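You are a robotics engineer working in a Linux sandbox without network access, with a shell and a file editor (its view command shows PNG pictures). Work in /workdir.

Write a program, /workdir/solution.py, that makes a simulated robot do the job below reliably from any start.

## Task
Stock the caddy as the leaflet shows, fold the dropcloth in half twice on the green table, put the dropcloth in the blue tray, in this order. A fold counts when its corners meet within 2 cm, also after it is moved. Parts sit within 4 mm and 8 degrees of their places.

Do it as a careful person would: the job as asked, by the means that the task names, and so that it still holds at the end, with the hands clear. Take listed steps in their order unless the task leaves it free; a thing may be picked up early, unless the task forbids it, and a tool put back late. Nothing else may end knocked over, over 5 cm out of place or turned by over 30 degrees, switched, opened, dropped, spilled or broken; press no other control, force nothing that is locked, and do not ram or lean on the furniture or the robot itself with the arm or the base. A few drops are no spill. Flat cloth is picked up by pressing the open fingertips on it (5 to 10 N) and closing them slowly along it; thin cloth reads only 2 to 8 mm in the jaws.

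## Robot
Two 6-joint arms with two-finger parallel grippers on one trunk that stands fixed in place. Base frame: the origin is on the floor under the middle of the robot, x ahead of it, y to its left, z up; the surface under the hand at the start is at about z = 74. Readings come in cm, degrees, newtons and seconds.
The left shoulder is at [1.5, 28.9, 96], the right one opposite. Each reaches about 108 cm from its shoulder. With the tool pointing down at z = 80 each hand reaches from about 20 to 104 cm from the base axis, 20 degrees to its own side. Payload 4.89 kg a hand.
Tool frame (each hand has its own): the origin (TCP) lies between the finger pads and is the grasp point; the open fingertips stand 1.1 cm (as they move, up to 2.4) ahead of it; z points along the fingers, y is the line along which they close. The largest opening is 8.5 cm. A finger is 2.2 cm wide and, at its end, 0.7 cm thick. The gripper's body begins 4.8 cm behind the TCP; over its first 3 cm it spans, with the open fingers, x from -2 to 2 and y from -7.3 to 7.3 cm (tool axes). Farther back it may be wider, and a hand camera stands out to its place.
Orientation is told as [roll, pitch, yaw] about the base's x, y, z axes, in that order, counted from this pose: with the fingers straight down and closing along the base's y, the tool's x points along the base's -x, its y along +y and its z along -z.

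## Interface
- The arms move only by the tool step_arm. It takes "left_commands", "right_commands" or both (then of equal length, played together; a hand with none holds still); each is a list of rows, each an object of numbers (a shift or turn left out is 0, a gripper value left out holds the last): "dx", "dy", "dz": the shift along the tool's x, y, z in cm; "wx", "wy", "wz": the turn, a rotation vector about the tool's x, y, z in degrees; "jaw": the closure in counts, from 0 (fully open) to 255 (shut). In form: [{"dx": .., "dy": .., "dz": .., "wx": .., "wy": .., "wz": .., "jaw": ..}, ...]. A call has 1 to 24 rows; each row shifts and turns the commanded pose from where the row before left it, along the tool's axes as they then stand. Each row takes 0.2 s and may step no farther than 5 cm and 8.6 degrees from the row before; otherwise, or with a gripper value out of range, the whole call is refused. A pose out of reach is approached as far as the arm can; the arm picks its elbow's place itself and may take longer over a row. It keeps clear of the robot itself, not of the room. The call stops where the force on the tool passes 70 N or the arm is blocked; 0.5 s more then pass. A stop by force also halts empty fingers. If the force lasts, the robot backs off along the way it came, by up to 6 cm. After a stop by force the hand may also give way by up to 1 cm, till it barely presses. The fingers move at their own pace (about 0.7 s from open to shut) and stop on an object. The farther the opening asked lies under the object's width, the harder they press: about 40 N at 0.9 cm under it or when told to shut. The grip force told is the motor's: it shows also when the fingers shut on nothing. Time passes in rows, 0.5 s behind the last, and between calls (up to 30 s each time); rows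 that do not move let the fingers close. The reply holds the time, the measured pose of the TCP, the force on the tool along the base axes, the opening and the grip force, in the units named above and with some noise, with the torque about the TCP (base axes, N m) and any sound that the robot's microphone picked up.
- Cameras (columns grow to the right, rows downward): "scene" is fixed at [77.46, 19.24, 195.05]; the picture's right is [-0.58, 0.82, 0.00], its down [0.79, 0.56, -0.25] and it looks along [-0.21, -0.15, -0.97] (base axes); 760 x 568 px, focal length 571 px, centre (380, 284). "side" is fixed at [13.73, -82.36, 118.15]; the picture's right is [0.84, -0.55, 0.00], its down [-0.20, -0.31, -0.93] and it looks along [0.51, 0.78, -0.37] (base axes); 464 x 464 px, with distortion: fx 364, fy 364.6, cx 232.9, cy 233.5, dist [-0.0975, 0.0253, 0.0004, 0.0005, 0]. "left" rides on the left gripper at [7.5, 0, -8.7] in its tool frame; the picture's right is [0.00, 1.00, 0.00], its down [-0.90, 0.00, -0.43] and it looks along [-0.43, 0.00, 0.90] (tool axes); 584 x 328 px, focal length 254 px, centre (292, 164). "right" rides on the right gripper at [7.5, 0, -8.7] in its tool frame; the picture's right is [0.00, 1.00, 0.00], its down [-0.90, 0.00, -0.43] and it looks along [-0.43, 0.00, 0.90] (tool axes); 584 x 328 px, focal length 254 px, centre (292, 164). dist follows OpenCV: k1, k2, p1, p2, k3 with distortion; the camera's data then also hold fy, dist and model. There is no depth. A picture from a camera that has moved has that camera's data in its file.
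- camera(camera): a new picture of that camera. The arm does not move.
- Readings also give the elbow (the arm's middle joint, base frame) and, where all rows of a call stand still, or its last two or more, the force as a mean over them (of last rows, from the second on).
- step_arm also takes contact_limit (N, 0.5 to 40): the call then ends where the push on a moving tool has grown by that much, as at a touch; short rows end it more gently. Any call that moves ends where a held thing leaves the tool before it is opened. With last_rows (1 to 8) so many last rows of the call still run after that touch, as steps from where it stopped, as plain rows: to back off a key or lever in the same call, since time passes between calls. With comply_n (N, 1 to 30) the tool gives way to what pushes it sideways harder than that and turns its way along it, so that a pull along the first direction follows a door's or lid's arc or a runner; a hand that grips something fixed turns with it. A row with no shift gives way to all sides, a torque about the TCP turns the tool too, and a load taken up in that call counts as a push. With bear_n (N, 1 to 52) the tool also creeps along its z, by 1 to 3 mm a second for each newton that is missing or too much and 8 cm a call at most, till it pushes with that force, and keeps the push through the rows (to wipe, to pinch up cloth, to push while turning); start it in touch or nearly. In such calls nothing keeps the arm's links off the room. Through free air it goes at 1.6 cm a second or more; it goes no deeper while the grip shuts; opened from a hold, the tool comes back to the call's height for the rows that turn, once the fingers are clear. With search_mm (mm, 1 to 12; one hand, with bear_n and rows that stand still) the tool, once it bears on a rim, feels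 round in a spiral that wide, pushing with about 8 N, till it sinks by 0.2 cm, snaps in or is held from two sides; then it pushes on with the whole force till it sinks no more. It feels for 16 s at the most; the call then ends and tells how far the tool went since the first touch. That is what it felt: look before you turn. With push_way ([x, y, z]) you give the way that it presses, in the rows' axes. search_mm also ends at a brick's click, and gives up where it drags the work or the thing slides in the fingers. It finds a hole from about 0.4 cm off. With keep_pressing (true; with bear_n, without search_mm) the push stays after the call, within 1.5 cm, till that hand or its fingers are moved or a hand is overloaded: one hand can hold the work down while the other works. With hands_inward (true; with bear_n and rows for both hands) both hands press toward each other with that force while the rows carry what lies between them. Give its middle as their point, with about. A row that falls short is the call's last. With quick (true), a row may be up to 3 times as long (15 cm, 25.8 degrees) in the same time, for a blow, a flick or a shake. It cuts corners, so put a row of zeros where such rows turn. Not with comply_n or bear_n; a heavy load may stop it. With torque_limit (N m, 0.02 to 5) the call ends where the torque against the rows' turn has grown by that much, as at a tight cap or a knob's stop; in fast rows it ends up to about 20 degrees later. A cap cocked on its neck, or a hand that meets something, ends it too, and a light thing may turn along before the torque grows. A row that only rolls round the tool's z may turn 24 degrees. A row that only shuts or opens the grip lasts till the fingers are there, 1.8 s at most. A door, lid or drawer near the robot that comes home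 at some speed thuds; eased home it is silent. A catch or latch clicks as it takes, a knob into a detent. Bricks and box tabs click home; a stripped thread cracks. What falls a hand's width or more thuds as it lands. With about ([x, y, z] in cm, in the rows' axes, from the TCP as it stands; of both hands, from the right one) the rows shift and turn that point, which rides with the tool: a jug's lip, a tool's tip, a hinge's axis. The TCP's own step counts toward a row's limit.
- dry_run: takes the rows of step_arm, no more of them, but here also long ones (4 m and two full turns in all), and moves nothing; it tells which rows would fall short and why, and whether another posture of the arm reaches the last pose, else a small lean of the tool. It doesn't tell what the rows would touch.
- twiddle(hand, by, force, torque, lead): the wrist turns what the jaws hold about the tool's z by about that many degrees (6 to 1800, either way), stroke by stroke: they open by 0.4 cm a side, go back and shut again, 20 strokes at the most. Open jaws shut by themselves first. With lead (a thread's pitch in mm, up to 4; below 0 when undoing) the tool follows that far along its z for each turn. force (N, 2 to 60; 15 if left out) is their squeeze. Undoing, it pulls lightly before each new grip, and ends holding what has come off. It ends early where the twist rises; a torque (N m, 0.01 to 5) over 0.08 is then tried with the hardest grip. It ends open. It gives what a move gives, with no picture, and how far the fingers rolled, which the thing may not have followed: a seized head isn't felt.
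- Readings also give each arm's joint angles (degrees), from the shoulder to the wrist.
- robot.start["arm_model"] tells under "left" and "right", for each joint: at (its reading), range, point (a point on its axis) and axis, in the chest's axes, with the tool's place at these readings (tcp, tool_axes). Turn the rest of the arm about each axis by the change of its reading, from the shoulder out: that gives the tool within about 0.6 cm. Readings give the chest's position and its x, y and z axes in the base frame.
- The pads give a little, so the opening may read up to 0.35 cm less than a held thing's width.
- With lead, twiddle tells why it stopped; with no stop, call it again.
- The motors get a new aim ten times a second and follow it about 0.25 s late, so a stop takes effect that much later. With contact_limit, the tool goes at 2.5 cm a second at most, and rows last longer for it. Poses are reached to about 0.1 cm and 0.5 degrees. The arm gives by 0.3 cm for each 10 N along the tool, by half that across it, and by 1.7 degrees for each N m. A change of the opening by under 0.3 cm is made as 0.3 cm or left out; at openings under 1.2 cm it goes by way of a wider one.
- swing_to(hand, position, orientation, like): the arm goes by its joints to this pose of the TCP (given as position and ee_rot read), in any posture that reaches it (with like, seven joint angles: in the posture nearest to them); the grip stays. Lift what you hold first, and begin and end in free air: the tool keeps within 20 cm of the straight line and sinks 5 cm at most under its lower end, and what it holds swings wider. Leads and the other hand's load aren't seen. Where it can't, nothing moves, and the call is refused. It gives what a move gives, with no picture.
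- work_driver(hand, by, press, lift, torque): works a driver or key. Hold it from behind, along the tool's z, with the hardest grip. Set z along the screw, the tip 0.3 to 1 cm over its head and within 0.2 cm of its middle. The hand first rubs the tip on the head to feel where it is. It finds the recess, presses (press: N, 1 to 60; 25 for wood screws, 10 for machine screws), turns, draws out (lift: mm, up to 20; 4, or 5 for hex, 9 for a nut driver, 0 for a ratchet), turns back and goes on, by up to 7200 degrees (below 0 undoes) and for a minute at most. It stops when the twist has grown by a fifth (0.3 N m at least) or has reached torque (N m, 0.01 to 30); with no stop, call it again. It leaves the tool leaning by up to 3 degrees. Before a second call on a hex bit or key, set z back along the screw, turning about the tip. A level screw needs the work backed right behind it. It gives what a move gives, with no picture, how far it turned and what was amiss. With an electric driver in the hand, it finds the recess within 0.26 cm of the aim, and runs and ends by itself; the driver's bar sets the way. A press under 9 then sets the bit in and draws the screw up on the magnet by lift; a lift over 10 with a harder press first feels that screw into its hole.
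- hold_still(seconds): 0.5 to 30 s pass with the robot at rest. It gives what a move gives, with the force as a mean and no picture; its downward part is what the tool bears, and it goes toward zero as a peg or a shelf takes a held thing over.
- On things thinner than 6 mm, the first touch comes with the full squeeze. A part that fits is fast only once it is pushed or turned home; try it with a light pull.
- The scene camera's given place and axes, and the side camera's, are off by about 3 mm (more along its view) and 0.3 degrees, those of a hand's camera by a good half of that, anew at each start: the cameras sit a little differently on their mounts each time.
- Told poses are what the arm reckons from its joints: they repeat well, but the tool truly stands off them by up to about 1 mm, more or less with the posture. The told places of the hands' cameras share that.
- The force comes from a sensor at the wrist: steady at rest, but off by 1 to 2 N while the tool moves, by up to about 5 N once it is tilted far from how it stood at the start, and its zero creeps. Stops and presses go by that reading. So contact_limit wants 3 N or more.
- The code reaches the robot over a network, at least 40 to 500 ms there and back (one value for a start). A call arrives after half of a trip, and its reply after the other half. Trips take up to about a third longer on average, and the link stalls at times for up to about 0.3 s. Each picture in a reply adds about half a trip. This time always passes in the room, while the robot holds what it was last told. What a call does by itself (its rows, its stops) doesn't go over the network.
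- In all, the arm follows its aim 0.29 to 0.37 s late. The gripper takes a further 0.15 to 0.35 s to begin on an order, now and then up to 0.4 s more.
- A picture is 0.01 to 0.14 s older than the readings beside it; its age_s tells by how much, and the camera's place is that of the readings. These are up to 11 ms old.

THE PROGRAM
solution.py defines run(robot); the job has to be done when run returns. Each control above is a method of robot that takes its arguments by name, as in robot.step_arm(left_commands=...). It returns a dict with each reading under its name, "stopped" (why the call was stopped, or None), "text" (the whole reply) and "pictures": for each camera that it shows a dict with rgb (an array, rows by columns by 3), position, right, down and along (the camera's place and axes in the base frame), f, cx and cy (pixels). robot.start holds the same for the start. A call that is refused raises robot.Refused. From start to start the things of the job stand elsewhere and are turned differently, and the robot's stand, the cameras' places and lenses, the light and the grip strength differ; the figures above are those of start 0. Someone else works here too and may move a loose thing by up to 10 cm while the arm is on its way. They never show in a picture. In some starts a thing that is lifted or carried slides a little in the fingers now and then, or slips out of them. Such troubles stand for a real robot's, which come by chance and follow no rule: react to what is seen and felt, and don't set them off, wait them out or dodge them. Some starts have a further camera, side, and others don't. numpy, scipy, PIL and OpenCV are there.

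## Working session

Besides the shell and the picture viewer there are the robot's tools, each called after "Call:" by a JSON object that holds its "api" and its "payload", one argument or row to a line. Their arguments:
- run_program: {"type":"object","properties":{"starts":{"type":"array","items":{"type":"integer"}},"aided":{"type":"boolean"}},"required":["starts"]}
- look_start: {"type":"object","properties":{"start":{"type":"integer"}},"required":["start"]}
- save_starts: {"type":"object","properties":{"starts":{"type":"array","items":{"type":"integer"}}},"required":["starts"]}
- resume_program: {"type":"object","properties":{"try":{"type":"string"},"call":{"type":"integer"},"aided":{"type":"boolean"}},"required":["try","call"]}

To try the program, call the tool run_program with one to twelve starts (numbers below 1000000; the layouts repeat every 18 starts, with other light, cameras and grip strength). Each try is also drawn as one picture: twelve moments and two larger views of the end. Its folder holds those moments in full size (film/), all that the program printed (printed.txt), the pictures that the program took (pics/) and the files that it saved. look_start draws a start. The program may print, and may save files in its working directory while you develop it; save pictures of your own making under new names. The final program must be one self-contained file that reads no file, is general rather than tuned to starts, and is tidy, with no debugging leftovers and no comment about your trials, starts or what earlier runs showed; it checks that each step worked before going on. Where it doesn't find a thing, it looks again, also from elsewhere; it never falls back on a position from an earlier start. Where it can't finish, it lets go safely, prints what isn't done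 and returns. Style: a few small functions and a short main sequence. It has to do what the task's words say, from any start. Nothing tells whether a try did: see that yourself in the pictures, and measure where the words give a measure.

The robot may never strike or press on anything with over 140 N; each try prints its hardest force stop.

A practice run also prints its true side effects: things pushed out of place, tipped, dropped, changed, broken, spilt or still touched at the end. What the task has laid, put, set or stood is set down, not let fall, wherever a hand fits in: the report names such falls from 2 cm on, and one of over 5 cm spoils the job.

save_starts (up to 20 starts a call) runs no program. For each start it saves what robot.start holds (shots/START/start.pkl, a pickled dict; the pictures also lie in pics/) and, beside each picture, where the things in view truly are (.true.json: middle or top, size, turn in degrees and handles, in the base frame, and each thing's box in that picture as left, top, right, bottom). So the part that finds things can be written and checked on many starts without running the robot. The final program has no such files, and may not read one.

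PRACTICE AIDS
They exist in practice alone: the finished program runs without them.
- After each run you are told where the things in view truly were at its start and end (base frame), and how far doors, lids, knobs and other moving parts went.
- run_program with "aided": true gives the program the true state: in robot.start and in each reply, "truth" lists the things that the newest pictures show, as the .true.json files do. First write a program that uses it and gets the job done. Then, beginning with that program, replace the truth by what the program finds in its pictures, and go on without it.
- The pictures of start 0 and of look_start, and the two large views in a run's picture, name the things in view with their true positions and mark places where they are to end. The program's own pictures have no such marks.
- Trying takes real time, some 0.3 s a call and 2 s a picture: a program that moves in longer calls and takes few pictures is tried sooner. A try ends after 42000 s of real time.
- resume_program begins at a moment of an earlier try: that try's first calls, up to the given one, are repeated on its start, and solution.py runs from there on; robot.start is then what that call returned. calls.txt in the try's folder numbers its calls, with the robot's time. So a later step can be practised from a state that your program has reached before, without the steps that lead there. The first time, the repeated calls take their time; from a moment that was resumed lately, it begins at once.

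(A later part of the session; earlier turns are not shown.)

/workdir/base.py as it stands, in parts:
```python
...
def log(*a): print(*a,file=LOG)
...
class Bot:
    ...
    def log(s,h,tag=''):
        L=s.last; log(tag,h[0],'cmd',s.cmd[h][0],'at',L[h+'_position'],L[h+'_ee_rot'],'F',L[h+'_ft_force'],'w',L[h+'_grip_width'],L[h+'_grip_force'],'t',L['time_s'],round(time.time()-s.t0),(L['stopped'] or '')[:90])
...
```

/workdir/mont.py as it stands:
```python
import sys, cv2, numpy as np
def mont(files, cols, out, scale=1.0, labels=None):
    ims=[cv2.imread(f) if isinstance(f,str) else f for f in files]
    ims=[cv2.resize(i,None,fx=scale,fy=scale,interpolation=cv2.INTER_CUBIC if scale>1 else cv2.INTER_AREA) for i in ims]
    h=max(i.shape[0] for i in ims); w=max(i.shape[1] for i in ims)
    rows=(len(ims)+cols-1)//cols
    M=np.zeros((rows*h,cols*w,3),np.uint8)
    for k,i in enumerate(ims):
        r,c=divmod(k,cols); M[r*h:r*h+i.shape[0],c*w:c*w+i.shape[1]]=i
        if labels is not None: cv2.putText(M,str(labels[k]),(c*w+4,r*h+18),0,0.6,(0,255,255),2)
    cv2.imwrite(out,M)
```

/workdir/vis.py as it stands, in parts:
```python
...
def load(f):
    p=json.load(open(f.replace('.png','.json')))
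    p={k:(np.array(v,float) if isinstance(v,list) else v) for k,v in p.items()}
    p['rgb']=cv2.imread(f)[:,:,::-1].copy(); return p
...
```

View /workdir/v/a.png

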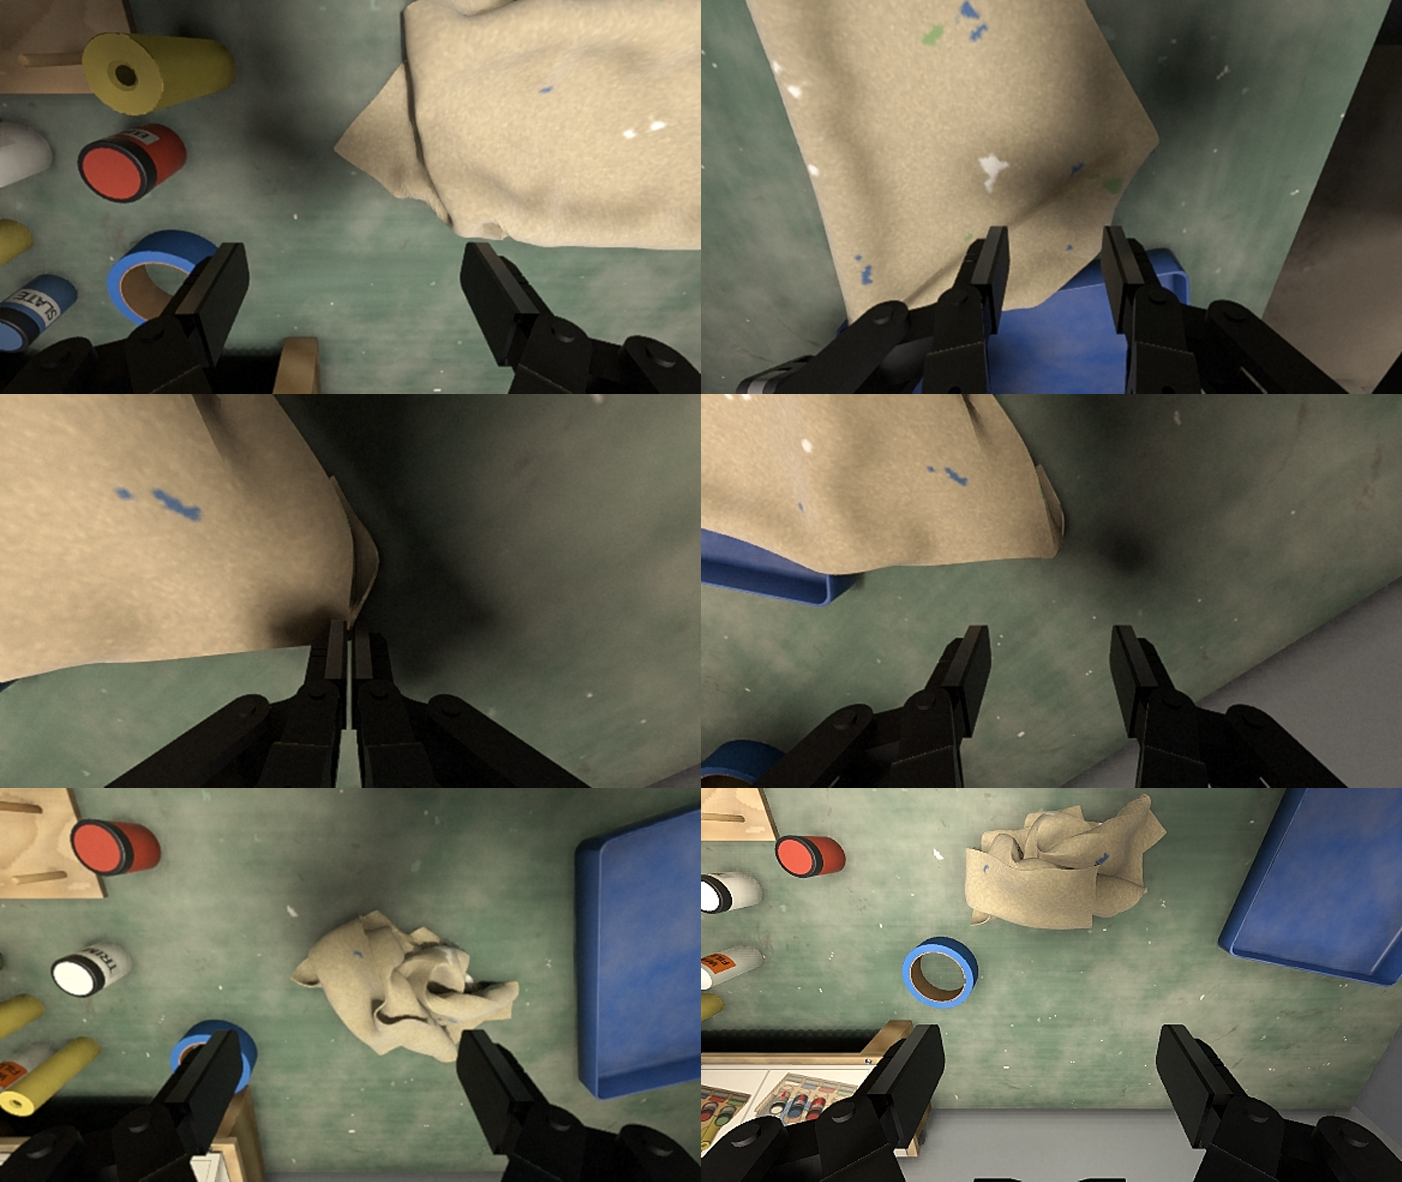

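```bash
cd /workdir && cat > lay.py <<'E'
import pickle,json,glob,numpy as np
for s in range(18):
    T={}
    for f in glob.glob(f'shots/{s}/pics/*.true.json'):
        for t in json.load(open(f))['things']: T[t['name']+str(t.get('centre'))]=t
    T=list(T.values()); g=lambda n:[t for t in T if t['name']==n][0]
    tx,ty=g('green table')['top'][:2]; tr=g('blue tray'); a=np.radians(tr['yaw'])
    c=np.array(tr['top'][:2])+np.array([[i*12.15,j*16.15] for i in(-1,1) for j in(-1,1)])@np.array([[np.cos(a),np.sin(a)],[-np.sin(a),np.cos(a)]])-[tx,ty]
    P=sorted([(round(t['centre'][1]-ty),round(t['centre'][0]-tx),t['name'][:5]) for t in T if 'foot_top_z' in t and t['name'] not in('leaflet','paint caddy')])[::-1][:3]
    print(s,tx,ty,'tray near',np.round(c[np.argsort(c[:,1])[:2]]).tolist(),P)
E
python3 lay.py; python3 -c "
import pickle; s=pickle.load(open('shots/0/start.pkl','rb')); print(s.keys()); import pprint; pprint.pprint(s['arm_model'],width=200,compact=True)"
```

```text
0 65.5 15.0 tray near [[-17.0, 19.0], [13.0, 29.0]] [(-22, 8, 'paint'), (-25, -17, 'brick'), (-32, -5, 'trim ')]
1 75.5 20.0 tray near [[-16.0, 33.0], [16.0, 36.0]] [(-17, -21, 'trim '), (-31, 4, 'paint'), (-33, -7, 'brick')]
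2 55.5 20.0 tray near [[7.0, 22.0], [-24.0, 33.0]] [(-16, -11, 'mini '), (-19, 8, 'paint'), (-31, -6, 'brick')]
3 60.5 10.0 tray near [[12.0, 20.0], [-20.0, 23.0]] [(34, -3, 'blue '), (-14, 7, 'mini '), (-18, -9, 'brick')]
4 60.5 15.0 tray near [[8.0, 26.0], [-25.0, 27.0]] [(-16, -10, 'trim '), (-21, 9, 'paint'), (-34, -7, 'mini ')]
5 60.5 5.0 tray near [[1.0, 29.0], [-30.0, 35.0]] [(-12, 5, 'paint'), (-24, -11, 'brick'), (-37, -6, 'trim ')]
6 75.5 10.0 tray near [[-18.0, 24.0], [15.0, 28.0]] [(-13, 3, 'brick'), (-23, 6, 'trim '), (-34, 5, 'paint')]
7 60.5 10.0 tray near [[-24.0, 23.0], [7.0, 33.0]] [(-16, -13, 'brick'), (-26, 10, 'paint'), (-33, -6, 'wall ')]
8 70.5 10.0 tray near [[3.0, 25.0], [-27.0, 37.0]] [(-19, 7, 'brick'), (-24, -4, 'mini '), (-31, -8, 'trim ')]
9 70.5 5.0 tray near [[-28.0, 23.0], [4.0, 29.0]] [(-25, -14, 'mini '), (-31, -8, 'brick'), (-32, 5, 'paint')]
10 75.5 5.0 tray near [[-25.0, 18.0], [6.0, 27.0]] [(34, -13, 'blue '), (-15, -7, 'brick'), (-20, 5, 'paint')]
11 65.5 10.0 tray near [[-18.0, 27.0], [14.0, 28.0]] [(-13, 5, 'sage '), (-24, 2, 'paint'), (-25, -12, 'brick')]
12 75.5 -5.0 tray near [[-30.0, 29.0], [2.0, 29.0]] [(42, -14, 'blue '), (-16, 0, 'trim '), (-20, -17, 'brick')]
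13 60.5 -5.0 tray near [[-21.0, 27.0], [12.0, 28.0]] [(-19, -16, 'trim '), (-31, -5, 'brick'), (-35, 9, 'paint')]
14 70.5 10.0 tray near [[6.0, 31.0], [-26.0, 33.0]] [(-14, -20, 'trim '), (-16, -1, 'brick'), (-32, 2, 'mini ')]
15 60.5 -5.0 tray near [[9.0, 24.0], [-21.0, 35.0]] [(41, -2, 'blue '), (-16, -17, 'brick'), (-23, 6, 'paint')]
16 65.5 5.0 tray near [[-17.0, 26.0], [15.0, 30.0]] [(-24, 8, 'paint'), (-25, -5, 'brick'), (-39, -1, 'mini ')]
17 65.5 10.0 tray near [[-16.0, 31.0], [17.0, 32.0]] [(-16, -2, 'trim '), (-18, -18, 'mini '), (-26, -6, 'brick')]
dict_keys(['stopped', 'text', 'time_s', 'left_position', 'left_ee_rot', 'left_ft_force', 'left_moment', 'left_grip_width', 'left_grip_force', 'left_joint angles', 'left_elbow', 'right_position', 'right_ee_rot', 'right_ft_force', 'right_moment', 'right_grip_width', 'right_grip_force', 'right_joint angles', 'right_elbow', 'chest position', 'chest axes', 'pictures', 'arm_model'])
{'left': {'at': [18.91, 12.97, 0.0, 97.44, 110.46, 90.03, 18.88],
          'axis': [[0.0, 0.0, -1.0], [0.3241, 0.946, 0.0], [0.0, 0.0, 0.0], [0.3241, 0.946, 0.0], [-0.3241, -0.946, 0.0], [0.946, -0.3241, 0.001], [-0.0011, -0.0002, 1.0]],
          'point': [[6.0, 42.0, 0.0], [1.53, 28.94, 0.0], [1.53, 28.94, 0.0], [14.8, 38.25, 41.42], [49.55, 26.34, 27.75], [45.44, 14.33, 27.75], [54.91, 11.09, 17.76]],
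          'range': [[-170.0, 170.0], [-95.0, 112.0], [0.0, 0.0], [2.0, 164.0], [-66.0, 273.0], [-170.0, 170.0], [-175.0, 175.0]],
          'slides': [False, False, False, False, False, False, False],
          'tcp': [54.92, 11.09, 3.55],
          'tool_axes': [[-1.0, 0.0005, -0.0011], [0.0005, 1.0, 0.0002], [0.0011, 0.0002, -1.0]]},
 'right': {'at': [3.06, 4.69, 0.0, 98.13, 102.8, 90.04, 3.05],
           'axis': [[0.0, 0.0, 1.0], [-0.0533, 0.9986, 0.0], [0.0, 0.0, 0.0], [-0.0533, 0.9986, 0.0], [0.0533, -0.9986, 0.0], [-0.9986, -0.0533, 0.0004], [-0.0004, -0.0006, -1.0]],
           'point': [[6.0, -42.0, 0.0], [5.26, -28.22, 0.0], [5.26, -28.22, 0.0], [9.43, -41.12, 42.36], [47.6, -39.08, 33.66], [46.92, -26.4, 33.66], [56.91, -25.87, 23.66]],
           'range': [[-170.0, 170.0], [-95.0, 112.0], [0.0, 0.0], [2.0, 164.0], [-66.0, 273.0], [-170.0, 170.0], [-175.0, 175.0]],
           'slides': [False, False, False, False, False, False, False],
           'tcp': [56.9, -25.88, 9.45],
           'tool_axes': [[-1.0, -0.0001, 0.0004], [-0.0001, 1.0, -0.0006], [-0.0004, -0.0006, -1.0]]}}
```

```bash
cd /workdir && cat > ds.py <<'E'
import pickle,glob,numpy as np,cv2
def snaps(start,tag='',run='007'):
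    out=[]
    for f in sorted(glob.glob(f'runs/{run}_start{start}/snap*_{tag}*.pkl')):
        d=pickle.load(open(f,'rb')); d['file']=f; p=d['pic']
        d['pic']={k:(np.array(v,float) if isinstance(v,(list,tuple)) else v) for k,v in p.items()}; out.append(d)
    return out
def bgr(d): return np.ascontiguousarray(d['pic']['rgb'][:,:,::-1])
def thing(d,n): return [t for t in d['truth'] if t['name'].startswith(n)]
E
python3 -c "
from ds import *; from mont import mont
S=snaps(21); print([s['tag'] for s in S]); print({k:v for k,v in S[0]['pic'].items() if k!='rgb'})
mont([bgr(s) for s in S[:9]],3,'v/a.png',0.9,[s['tag'] for s in S[:9]])
mont([bgr(s) for s in S[10:25] if not s['tag'].startswith('done')],3,'v/b.png',0.9,[s['tag'] for s in S[10:25] if not s['tag'].startswith('done')])
"
```

```text
['first', 'cal', 'cal', 'cal', 'cal', 'cal', 'survey', 'survey', 'survey', 'scene', 'hover_sanding', 'grip_sanding', 'held_sanding', 'done_sanding', 'hover_painter', 'grip_painter', 'held_painter', 'done_painter', 'hover_wall', 'grip_wall', 'held_wall', 'done_wall', 'hover_mini', 'grip_mini', 'held_mini', 'done_mini', 'hover_mini', 'grip_mini', 'held_mini', 'done_mini', 'hover_sage', 'grip_sage', 'held_sage', 'done_sage', 'hover_brick', 'grip_brick', 'held_brick', 'done_brick', 'hover_slate', 'grip_slate', 'held_slate', 'done_slate', 'hover_trim', 'grip_trim', 'held_trim', 'done_trim', 'final']
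{'position': array([ 41.9 , -35.16, 122.05]), 'right': array([1.e-04, 1.e+00, 1.e-04]), 'down': array([ 9.827e-01, -1.000e-04,  1.855e-01]), 'along': array([ 0.1855,  0.    , -0.9827]), 'f': 254.0, 'cx': 292.0, 'cy': 164.0, 'age_s': 0.043}
```

View /workdir/v/a.png

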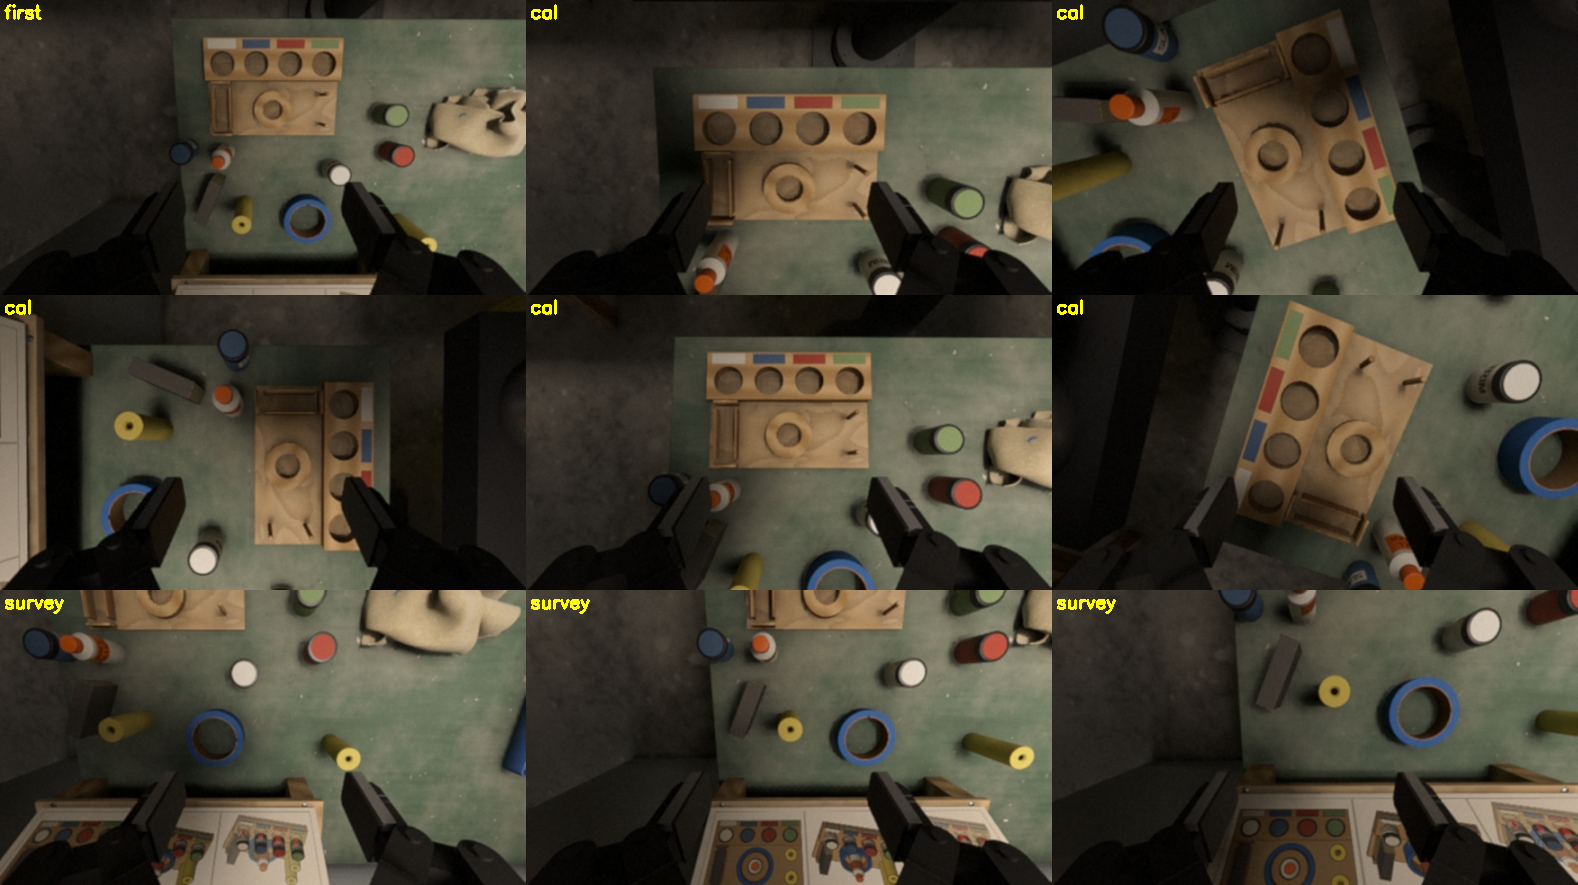

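View /workdir/v/b.png

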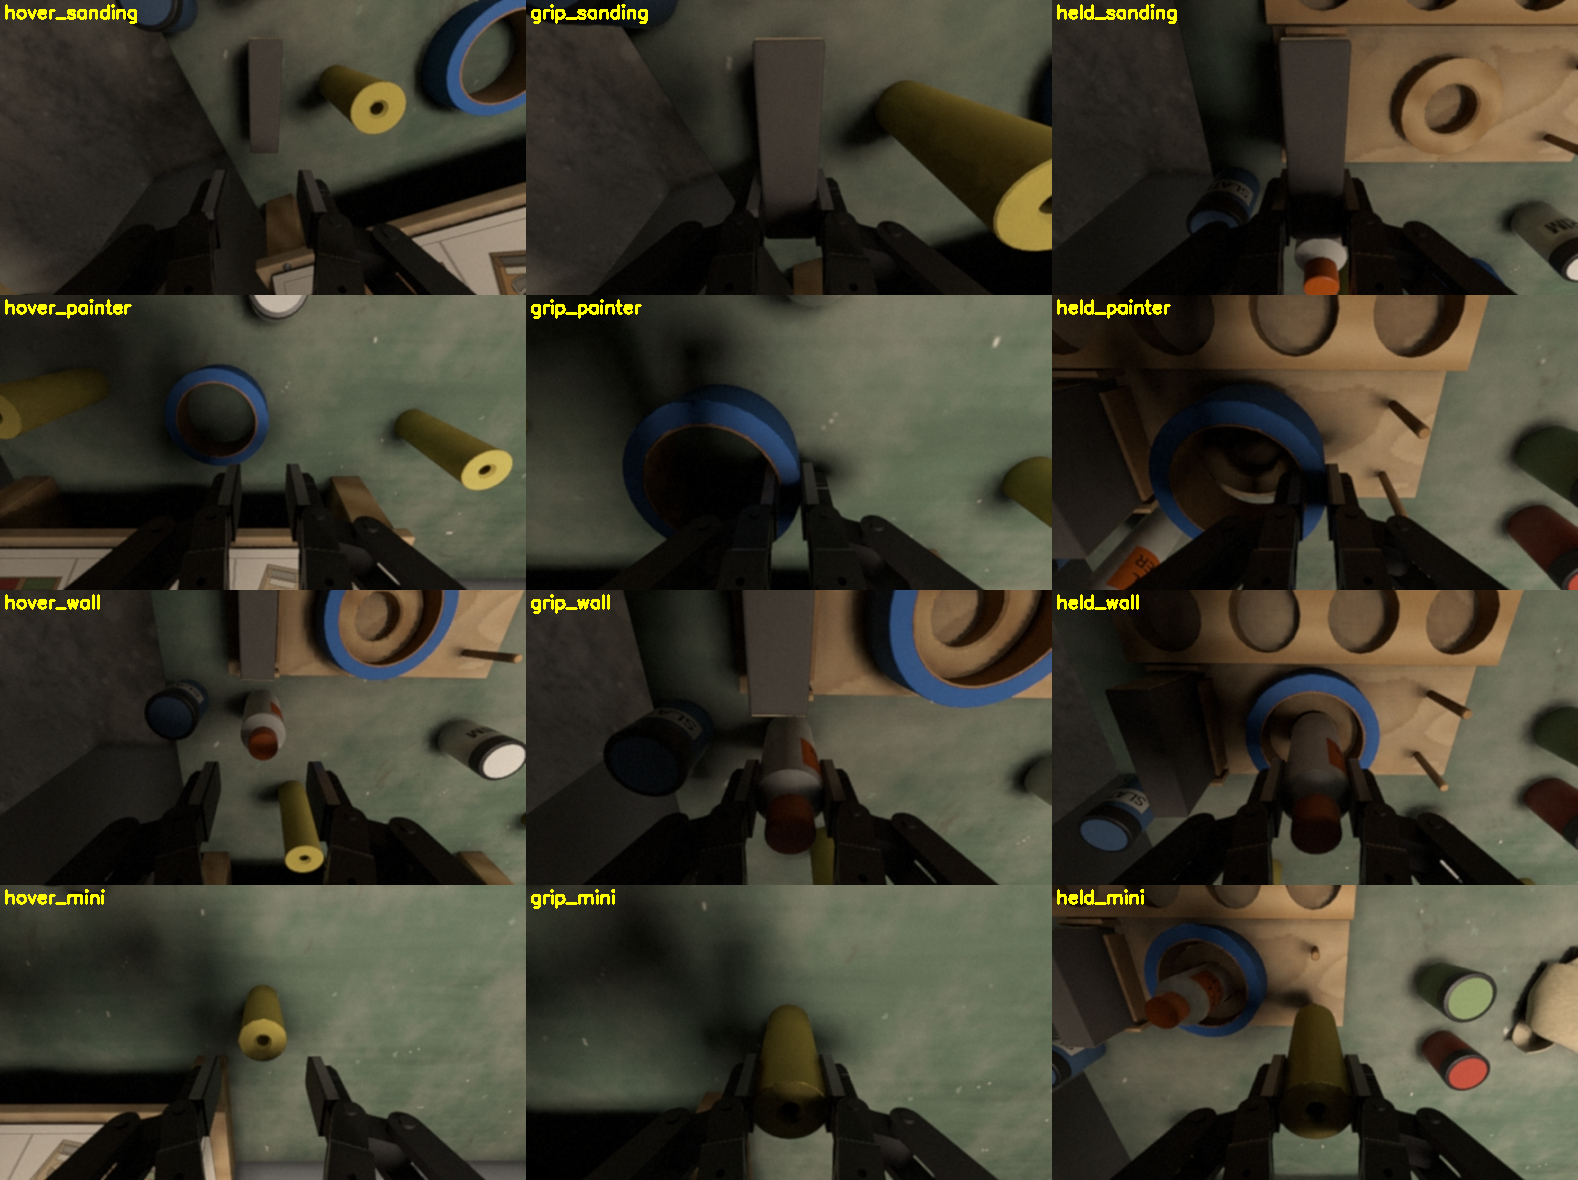

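```bash
cd /workdir && cat > t1.py <<'E'
from ds import *
np.set_printoptions(precision=2,suppress=True,linewidth=200)
for s in range(19,30):
    S=snaps(s); out=[]
    for g,h in zip([x for x in S if x['tag'].startswith('grip_')],[x for x in S if x['tag'].startswith('held_')]):
        n=g['tag'][5:]; r=[]
        for d in(g,h):
            c=[t for t in d['truth'] if t['name'].startswith(n)]
            if not c: r.append(None); continue
            t=min(c,key=lambda t:np.linalg.norm(np.array(t['centre'])-d['tcp'][0])); r.append((d['tcp'][1].T@(np.array(t['centre'])-d['tcp'][0]),t['tilt']))
        if None in r: continue
        dd=r[1][0]-r[0][0]
        if np.abs(dd).max()>0.16 or r[1][1]>1: out.append(f"{n[:4]} {dd} t{r[0][1]}/{r[1][1]}")
    print(s,'; '.join(out))
E
python3 t1.py
```

```text
19 
20 
21 
22 slat [-11.64  -7.38  75.46] t1/89
23 
24 
25 pain [-0.01 -0.01 11.01] t0/0; mini [-0.05  0.08 -0.29] t0/0
26 
27 sage [-15.16 -16.1    3.81] t0/0
28 mini [-0.09 -0.01 -0.06] t0/2
29 sage [-30.72  20.36   3.86] t0/0
```

```bash
cd /workdir && python3 -c "
from ds import *; from mont import mont
ims=[];lab=[]
for s in (19,24,28):
  for n in('sage','brick','slate','trim'):
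    d=snaps(s,'held_'+n)[0]; im=bgr(d).astype(float)/255; ims.append((im**0.6*255).astype(np.uint8)[60:,142:442]); lab.append(f'{s}{n}')
mont(ims,4,'v/a.png',1.3,lab)
"
```

```text
(no output)
```

View /workdir/v/a.png

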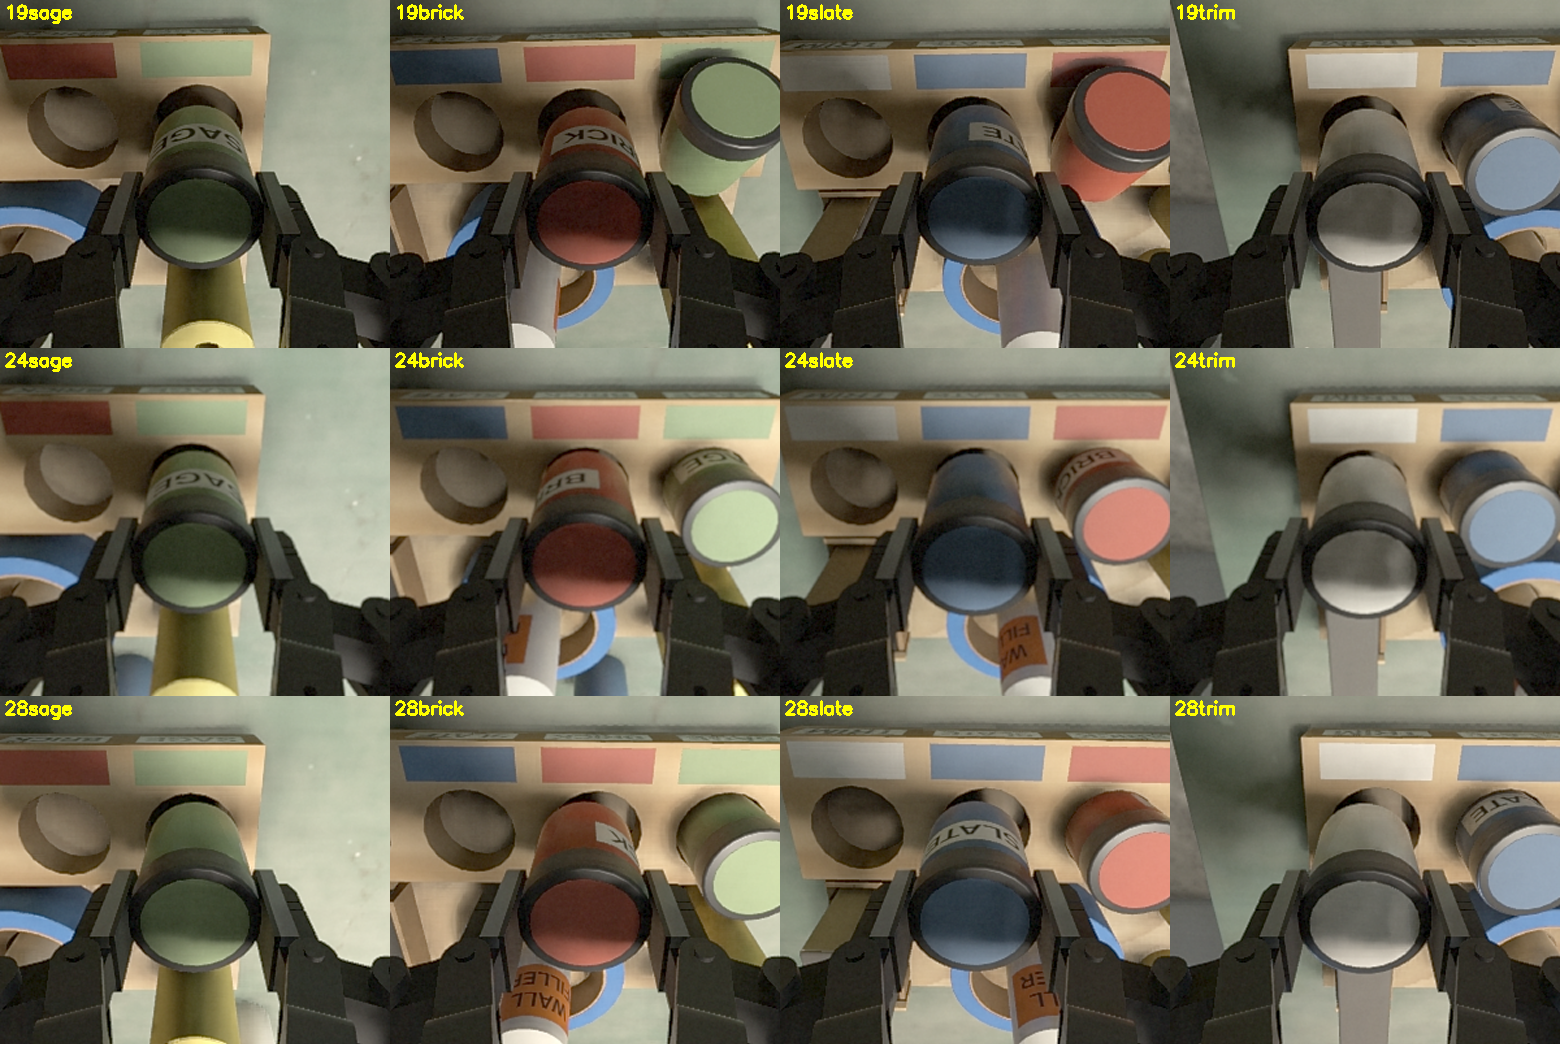

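```bash
mkdir -p /workdir/src && cd /workdir
python3 - <<'E'
import pickle,numpy as np
from scipy.spatial.transform import Rotation as Rot
for s in range(0,18,2):
    d=pickle.load(open(f'/workdir/shots/{s}/start.pkl','rb')); o=[]
    for h in('left','right'):
        p=d['pictures'][h]; R=Rot.from_euler('xyz',d[h+'_ee_rot'],degrees=True).as_matrix()@np.diag([-1,1,-1.])
        o+=[np.round(R.T@(np.array(p['position'])-d[h+'_position']),2),np.round(R.T@p['along'],3),p['f'],p['rgb'].shape[:2],'dist' in p]
    print(s,*o[:5],'|',d['left_position'],d['right_position'],d['left_ee_rot'])
E
```

```text
0 [ 7.44  0.04 -8.79] [-0.431  0.     0.902] 254.0 (328, 584) False | [54.94, 11.1, 99.55] [56.89, -25.88, 105.44] [0.0, -0.1, 0.0]
2 [ 7.6   0.13 -8.82] [-0.431 -0.002  0.902] 254.0 (328, 584) False | [58.0, 21.68, 99.64] [66.9, -29.11, 104.64] [0.0, 0.0, 0.1]
4 [ 7.59 -0.04 -8.81] [-0.43  -0.001  0.903] 254.0 (328, 584) False | [53.69, 16.02, 108.82] [59.62, -34.3, 104.14] [-0.1, 0.1, 0.0]
6 [ 7.49  0.09 -8.78] [-0.431 -0.002  0.902] 254.0 (328, 584) False | [55.1, 10.34, 106.42] [57.43, -34.34, 99.24] [0.0, 0.0, 0.1]
8 [ 7.61 -0.01 -8.79] [-0.43   0.     0.903] 254.0 (328, 584) False | [55.44, 8.0, 102.73] [58.54, -39.17, 102.74] [0.1, 0.1, 0.0]
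10 [ 7.48 -0.1  -8.86] [-0.43   0.001  0.903] 254.0 (328, 584) False | [60.03, 7.53, 105.56] [51.96, -39.47, 100.17] [0.0, 0.0, 0.0]
12 [ 7.52 -0.06 -8.79] [-0.43   0.001  0.903] 254.0 (328, 584) False | [66.47, 5.77, 100.8] [41.3, -48.71, 99.33] [0.0, 0.0, 0.0]
14 [ 7.48  0.1  -8.86] [-0.428 -0.001  0.904] 254.0 (328, 584) False | [54.39, 13.7, 99.44] [62.04, -39.33, 99.59] [0.0, -0.1, 0.0]
16 [ 7.47 -0.07 -8.82] [-0.432  0.     0.902] 254.0 (328, 584) False | [55.87, 4.63, 104.38] [58.95, -42.72, 106.26] [0.0, 0.0, 0.0]
```

```bash
cd /workdir && cat > src/p1_core.py <<'E'
"""Stock the paint caddy, fold the dropcloth twice and lay it in the blue tray.

Lengths are in cm, angles in degrees and forces in N. Places are in the base frame.
"""
from collections import namedtuple
from itertools import product

import cv2
import numpy as np
from scipy.optimize import least_squares
from scipy.spatial.transform import Rotation

LEFT, RIGHT = "left", "right"
TABLE = 74.0
CAMERA_MOUNT = np.array([7.5, 0.0, -8.8])


class Unfinished(Exception):
    """A step of the job could not be done."""


# ---------------------------------------------------------------- geometry

Pose = namedtuple("Pose", "place axes")
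Solid = namedtuple("Solid", "xy yaw half radius bottom top")


def vec(*values):
    return np.hstack(values).astype(float)


def norm(vectors):
    return np.linalg.norm(vectors, axis=-1)


def unit(vectors):
    return vectors / np.maximum(norm(vectors), 1e-9)[..., None]


def wrap(angle, period=360):
    return (angle + period / 2) % period - period / 2


def heading(direction):
    return np.degrees(np.arctan2(direction[1], direction[0]))


def toward(angle):
    return vec(np.cos(np.radians(angle)), np.sin(np.radians(angle)))


def turn(rotation_vector):
    return Rotation.from_rotvec(rotation_vector, degrees=True).as_matrix()


def spin(yaw):
    return turn([0, 0, yaw])


def tool_axes(yaw=0, pitch=0, roll=0):
    """Axes of a tool that points down at zero angles."""
    return spin(yaw) @ turn([0, pitch, 0]) @ turn([roll, 0, 0]) @ np.diag([-1.0, 1.0, -1.0])


def turn_between(axes, other):
    return Rotation.from_matrix(axes.T @ other).as_rotvec(degrees=True)


def placed(points, xy, yaw, z=0.0):
    return points @ spin(yaw).T + vec(xy, z)


def gap(points, solids):
    """Distance from each point to the nearest upright rounded box, negative inside one."""
    nearest = np.full(points.shape[:-1], 99.0)
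    for solid in solids:
        beyond = np.abs((points[..., :2] - solid.xy) @ spin(solid.yaw)[:2, :2]) - solid.half
        side = norm(np.maximum(beyond, 0)) + np.minimum(beyond.max(-1), 0) - solid.radius
        height = np.maximum(points[..., 2] - solid.top, solid.bottom - points[..., 2])
        nearest = np.minimum(nearest, np.maximum(side, height))
    return nearest


def ring(radius, z, x=0.0, y=0.0, count=48):
    """A level circle as edge pieces, each a point and its neighbour along the edge."""
    angle = np.linspace(0, 2 * np.pi, count, endpoint=False)[:, None] + [0, 0.01]
    return np.stack([x + radius * np.cos(angle), y + radius * np.sin(angle), z + 0 * angle], -1)


def line(start, end, spacing=0.4):
    """A straight edge as edge pieces."""
    start, end = vec(*start), vec(*end)
    count = max(2, round(norm(end - start) / spacing))
    share = np.linspace(0, 1, count + 2)[1:-1, None] + [0, 0.001]
    return start + share[..., None] * (end - start)


def frame(half_x, half_y, z, x=0.0, y=0.0):
    """A level rectangle as edge pieces."""
    corners = [(x + i * half_x, y + j * half_y, z) for i, j in ((1, 1), (-1, 1), (-1, -1), (1, -1))]
    return np.concatenate([line(corners[k - 1], corners[k]) for k in range(4)])


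# ---------------------------------------------------------------- the gripper's shape

def fingertip(width):
    """How far the fingertips stand ahead of the TCP at this opening."""
    return float(np.interp(width, [0, 1.8, 3.1, 4.5, 5.8, 7.2, 8.5], [2.47, 2.47, 2.38, 2.24, 1.97, 1.6, 1.13]))


def finger_sections(width):
    """Corners of cross-sections through both fingers, in the tool frame."""
    tip, inner, knuckle = fingertip(width), width / 2, 6.3 + 0.14 * width
    sections = [(tip, 1.1, inner, inner + 0.75), (tip - 0.7, 1.1, inner, inner + 1.35),
                (tip - 2.2, 1.1, inner, inner + 1.35), (tip - 3.8, 1.1, inner, inner + 1.35),
                (tip - 4.7, 1.9, inner, inner + 3.1), (-4.8, 1.9, 0.7, (inner + 3.1 + knuckle) / 2),
                (-6.7, 1.9, 0, knuckle), (-9.6, 1.9, 0, knuckle)]
    return np.array([[[(x, side * y, z) for x in (-half, half) for y in (near, far)]
                      for z, half, near, far in sections] for side in (-1, 1)])


def hand_points(width):
    """Points on the outside of the gripper, its camera and the wrist, in the tool frame."""
    corners = finger_sections(width).reshape(-1, 4, 3)
    fingers = [(corners[:, i] + corners[:, j]) / 2 for i in range(4) for j in range(i, 4)]
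    wrist = [ring(4.3, z, count=12)[:, 0] for z in (-8, -12, -16, -20, -25, -30)]
    camera = list(product((-5.3, 6, 8, 10), (-2.2, 0, 2.2), (-8, -12)))
    return np.concatenate(fingers + wrist + [camera])

E
cat > src/p2_vision.py <<'E'

# ---------------------------------------------------------------- pictures

class Picture:
    """A picture from a hand's camera, with the fingers masked out."""

    def __init__(self, data, tool, width):
        self.rgb = np.asarray(data["rgb"], np.float32)
        self.tool = tool
        self.told = Pose(vec(*data["position"]), np.array([data[k] for k in ("right", "down", "along")]).T)
        self.focal, self.centre = data["f"], vec(data["cx"], data["cy"])
        self.correct(np.zeros(6))
        self.free = np.ones(self.rgb.shape[:2], np.uint8)
        for finger in self.pixels(tool.place + finger_sections(width) @ tool.axes.T):
            for pair in zip(finger, finger[1:]):
                cv2.fillConvexPoly(self.free, cv2.convexHull(np.concatenate(pair).astype(np.int32)), 0)
        self.free = cv2.erode(self.free, np.ones((11, 11), np.uint8))

    def correct(self, error):
        """Allow for the camera's shift and turn on its mount."""
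        self.eye = self.told.place + self.told.axes @ error[:3]
        self.axes = self.told.axes @ turn(error[3:])
        return self

    def pixels(self, points):
        local = (points - self.eye) @ self.axes
        return self.centre + self.focal * local[..., :2] / np.maximum(local[..., 2:], 0.1)

    def shows(self, points, solids=()):
        """Which points are in the picture and hidden neither by the fingers nor by the solids."""
        seen = sample(self.free, self.pixels(points), cv2.BORDER_CONSTANT) > 0
        if solids:
            sight = points[:, None] + unit(self.eye - points)[:, None] * np.arange(0.6, 16, 0.4)[:, None]
            seen &= gap(sight, solids).min(1) > 0.15
        return seen

    def colours(self, points):
        return sample(self.rgb, self.pixels(points))


def sample(image, pixels, border=cv2.BORDER_REPLICATE):
    grid = (pixels - 0.5).reshape(len(pixels), -1, 2).astype(np.float32)
    values = cv2.remap(image, grid, None, cv2.INTER_LINEAR, borderMode=border)
    return values.reshape(pixels.shape[:-1] + image.shape[2:])


def level_grid(centre, half, z, cell):
    """Points of a level grid; its rows run along x and its columns along y."""
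    x, y = (c + np.arange(-h, h + cell / 2, cell) for c, h in zip(centre, half))
    return np.stack(np.meshgrid(x, y, [z], indexing="ij"), -1)[:, :, 0]


def edge_directions(picture, grid):
    """The doubled direction of the colour edges on a grid, as complex numbers no longer than 1."""
    image = np.log(cv2.GaussianBlur(picture.rgb, (0, 0), 0.8) + 12)
    view = sample(image, picture.pixels(grid))
    slope = np.gradient(view, axis=0) + 1j * np.gradient(view, axis=1)
    energy = (np.abs(slope) ** 2).sum(-1)
    seen = picture.shows(grid)
    noise = 12 * np.median(energy[seen]) if seen.any() else 1
    return seen * (slope ** 2).sum(-1) / (energy + noise + 1e-9), seen.astype(np.float32)


def match_outline(pictures, grid, outline, yaws=(0,)):
    """How well a level outline fits the pictures' edges at each grid point, and at which yaw."""
    cell = grid[1, 0, 0] - grid[0, 0, 0]
    views = [edge_directions(picture, grid) for picture in pictures]
    field, cover = sum(v[0] for v in views), sum(v[1] for v in views)
    size = int(norm(outline[..., :2]).max() / cell) + 1
    scores = []
    for yaw in yaws:
        edges = placed(outline, (0, 0), yaw) @ vec(1, 0, 0) + 1j * placed(outline, (0, 0), yaw) @ vec(0, 1, 0)
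        along = edges[:, 1] - edges[:, 0]
        cells = tuple(np.round(part / cell).astype(int) + size for part in (edges[:, 0].real, edges[:, 0].imag))
        kernel = np.zeros((2 * size + 1,) * 2, complex)
        kernel[cells] = -(along / np.abs(along)) ** 2
        total = correlate(field.real, kernel.real) + correlate(field.imag, kernel.imag)
        scores.append(total / np.maximum(correlate(cover, np.abs(kernel)), 0.7 * np.abs(kernel).sum()))
    return np.max(scores, 0), np.asarray(yaws)[np.argmax(scores, 0)]


def correlate(image, kernel):
    return cv2.filter2D(image.astype(np.float32), -1, kernel.astype(np.float32), borderType=cv2.BORDER_CONSTANT)


def best_matches(pictures, centre, half, cell, outline, yaws=(0,), count=1):
    """The best separate places of an outline in a region, as (score, xy, yaw)."""
    margin = norm(outline[..., :2]).max()
    grid = level_grid(centre, np.add(half, margin), outline[0, 0, 2], cell)
    score, yaw = match_outline(pictures, grid, outline, yaws)
    score[(np.abs(grid[..., :2] - centre) > half).any(-1)] = -1
    matches = []
    for _ in range(count):
        peak = np.unravel_index(score.argmax(), score.shape)
        matches.append((score[peak], grid[peak][:2], yaw[peak]))
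        score[norm(grid - grid[peak]) < 1.5] = -1
    return matches


def nearest_edges(picture, edges, reach):
    """For each edge piece: the colour edge across it in the picture, its normal and its weight."""
    pixels = picture.pixels(edges)
    along = unit(pixels[:, 1] - pixels[:, 0])
    normal = along @ [[0, 1], [-1, 0]]
    steps = np.arange(-reach - 1.5, reach + 1.6, 0.5)
    strip = normal[:, None, None] * steps[:, None, None] + along[:, None, None] * vec(-2, -1, 0, 1, 2)[:, None]
    profile = sample(picture.rgb, pixels[:, :1, None] + strip).mean(2)
    slope, steps = norm(profile[:, 4:] - profile[:, :-4]), steps[2:-2]
    before, middle, after = slope[:, :-2], slope[:, 1:-1], slope[:, 2:]
    peaks = middle * (middle >= np.maximum(before, after)) * np.exp(-(steps[1:-1] / reach) ** 2)
    best = np.arange(len(edges)), peaks.argmax(1)
    offset = steps[1:-1][best[1]] + 0.25 * ((after - before) / (2 * middle - before - after + 1e-6))[best].clip(-1, 1)
    weight = (peaks[best] > 0) * middle[best] ** 2 / (middle[best] ** 2 + 8 ** 2)
    return pixels[:, 0] + normal * offset[:, None], normal, weight


def fit_edges(model, guess, spread, solids=(), reaches=(5, 3, 2)):
    """Fit the numbers of model(numbers) -> [(picture, edge pieces)] to the pictures' edges.

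    Returns the numbers and the share of the visible edge pieces that agree with them.
    """
    numbers = np.array(guess, float)

    def misfits(trial):
        return np.concatenate([((picture.pixels(edges[seen, 0]) - target) * normal).sum(1)
                               for (picture, edges), (seen, target, normal, _) in zip(model(trial), found)])

    def residuals(trial):
        return np.concatenate([misfits(trial) * np.sqrt(weight), 0.5 * (trial - guess) / spread])

    for reach in reaches:
        found = []
        for picture, edges in model(numbers):
            seen = picture.shows(edges[:, 0], solids)
            found.append((seen, *(values[seen] for values in nearest_edges(picture, edges, reach))))
        weight = np.concatenate([entry[3] for entry in found])
        if len(weight) < 15:
            return numbers, 0.0
        numbers = least_squares(residuals, numbers, loss="cauchy", f_scale=reach / 4, max_nfev=15).x
    return numbers, float(np.mean(weight * (np.abs(misfits(numbers)) < 1)))

E
cat > dv.py <<'E'
import glob
for f in sorted(glob.glob('/workdir/src/p[1-4]*.py')): exec(compile(open(f).read(),f,'exec'))
from ds import *
from mont import mont
import time
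np.set_printoptions(precision=2,suppress=True,linewidth=200)
def P(d,err=np.zeros(6)): return Picture(d['pic'],Pose(*d['tcp']),d['w']).correct(err)
def draw(pic,edges,solids=(),gain=1,s=2,col=(0,0,255),im=None):
    if im is None: im=cv2.resize((np.clip(pic.rgb[:,:,::-1]*gain/255,0,1)**0.7*255).astype(np.uint8),None,fx=s,fy=s,interpolation=cv2.INTER_CUBIC)
    for u,v in pic.pixels(edges[pic.shows(edges[:,0],solids),0]): cv2.circle(im,(int(u*s*16-8),int(v*s*16-8)),10,col,-1,cv2.LINE_AA,4)
    return im
E
cat > t2.py <<'E'
exec(open('dv.py').read())
YS=(-9.6,-3.2,3.2,9.6)
def caddy(g=(-8.15,0.8,2.6,-4.6,2.3,4.0,3.65,1.9,76.4)):
    return np.concatenate([frame(g[1],g[2],77,g[0],y) for y in YS]+[ring(g[4],77,g[5-2],y,32) for y in YS]+[ring(g[6],g[8],g[5]),ring(g[7],g[8],g[5],count=32)])
C=caddy(); TOP=C[C[:,0,2]==77]
ERR={}
for s in range(19,30):
    S=snaps(s); t0=time.time(); true=np.array(thing(S[0],'paint caddy')[0]['centre'][:2])
    (sc,xy,yaw),(s2,_,_)=best_matches([P(S[0])],(50,-32),(28,30),0.2,TOP,np.arange(-45,46,3),2); t1=time.time()
    pics=[P(d) for d in S[:6]]
    n,q=fit_edges(lambda n:[(p.correct(n[3:]),placed(C,n[:2],n[2])) for p in pics],vec(xy,yaw,np.zeros(6)),vec(1,1,3,.2,.2,.2,.3,.3,.3),reaches=(7,5,3,2))
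    per=[fit_edges(lambda m:[(p.correct(n[3:]),placed(C,m[:2],m[2]))],n[:3],vec(1,1,3))[0][:2]-true for p in pics]
    ERR[s]=n[3:]
    print(s,round(sc,2),round(s2,2),xy-true,yaw,'|',n[:2]-true,n[2:],round(q,2),'per',np.ravel(per),round(t1-t0,1),round(time.time()-t1,1))
pickle.dump(ERR,open('err.pkl','wb'))
mont([draw(p,placed(C,n[:2],n[2])) for p in pics[1:3]],1,'v/a.png')
E
python3 t2.py
```

```text
19 0.79 0.62 [0.26 0.06] 0 | [ 0.02 -0.06] [-0.11 -0.2  -0.08 -0.11  0.26  0.15  0.26] 0.91 per [ 0.01 -0.05  0.03 -0.04  0.01 -0.07  0.02 -0.03  0.01 -0.08  0.01 -0.06] 1.5 0.3
20 0.81 0.65 [-0.14  0.06] 0 | [ 0.05 -0.07] [-0.2   0.   -0.01 -0.18 -0.22 -0.2   0.31] 0.91 per [ 0.03 -0.06  0.07 -0.05  0.04 -0.09  0.05 -0.05  0.04 -0.06  0.04 -0.07] 1.1 0.4
21 0.76 0.61 [ 0.06 -0.14] 0 | [-0.04 -0.09] [ 0.   -0.1  -0.01 -0.32 -0.04  0.26 -0.01] 0.88 per [-0.06 -0.08 -0.02 -0.1  -0.04 -0.1  -0.04 -0.09 -0.02 -0.07 -0.04 -0.08] 1.2 0.3
22 0.85 0.69 [0.06 0.26] 0 | [0.05 0.08] [ 0.04 -0.06  0.08  0.31  0.18 -0.18  0.09] 0.94 per [0.05 0.08 0.07 0.07 0.05 0.07 0.04 0.09 0.05 0.08 0.05 0.09] 1.3 0.4
23 0.85 0.68 [0.26 0.06] 0 | [0.04 0.05] [ 0.03  0.06 -0.01 -0.05  0.18 -0.06 -0.11] 0.91 per [0.05 0.07 0.05 0.07 0.04 0.05 0.04 0.06 0.03 0.04 0.04 0.05] 1.4 0.3
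24 0.79 0.64 [0.06 0.06] 0 | [-0.01 -0.03] [ 0.04  0.02 -0.01 -0.25  0.08 -0.05 -0.03] 0.89 per [-0.05 -0.07 -0.   -0.02 -0.01 -0.05 -0.04 -0.    0.01 -0.02 -0.02 -0.03] 1.3 0.4
25 0.82 0.68 [-0.14 -0.14] 0 | [ 0.01 -0.  ] [-0.09  0.02  0.14 -0.05 -0.13  0.16  0.13] 0.92 per [ 0.01  0.01  0.02 -0.01  0.01 -0.01  0.   -0.    0.01 -0.02  0.01  0.  ] 1.2 0.3
26 0.82 0.65 [-0.14 -0.14] 0 | [-0.08 -0.04] [ 0.13  0.04  0.09 -0.27 -0.02  0.02 -0.18] 0.91 per [-0.11 -0.05 -0.07 -0.04 -0.07 -0.04 -0.09 -0.02 -0.06 -0.03 -0.08 -0.04] 1.3 0.4
27 0.83 0.67 [0.26 0.06] 0 | [0.07 0.04] [ 0.21  0.08 -0.1   0.06  0.08 -0.14 -0.1 ] 0.92 per [0.07 0.05 0.06 0.06 0.07 0.04 0.08 0.04 0.07 0.06 0.06 0.03] 1.3 0.5
28 0.81 0.66 [0.26 0.06] 0 | [0.03 0.1 ] [-0.01  0.   -0.12  0.31  0.1  -0.05  0.1 ] 0.92 per [0.03 0.1  0.05 0.09 0.02 0.1  0.03 0.1  0.03 0.1  0.03 0.11] 1.4 0.5
29 0.82 0.68 [-0.34  0.06] 0 | [-0.03 -0.01] [ 0.11 -0.07  0.21  0.07 -0.12 -0.   -0.03] 0.92 per [-0.04  0.01 -0.01 -0.02 -0.03 -0.01 -0.05  0.02 -0.03 -0.02 -0.03  0.  ] 1.4 0.4
```

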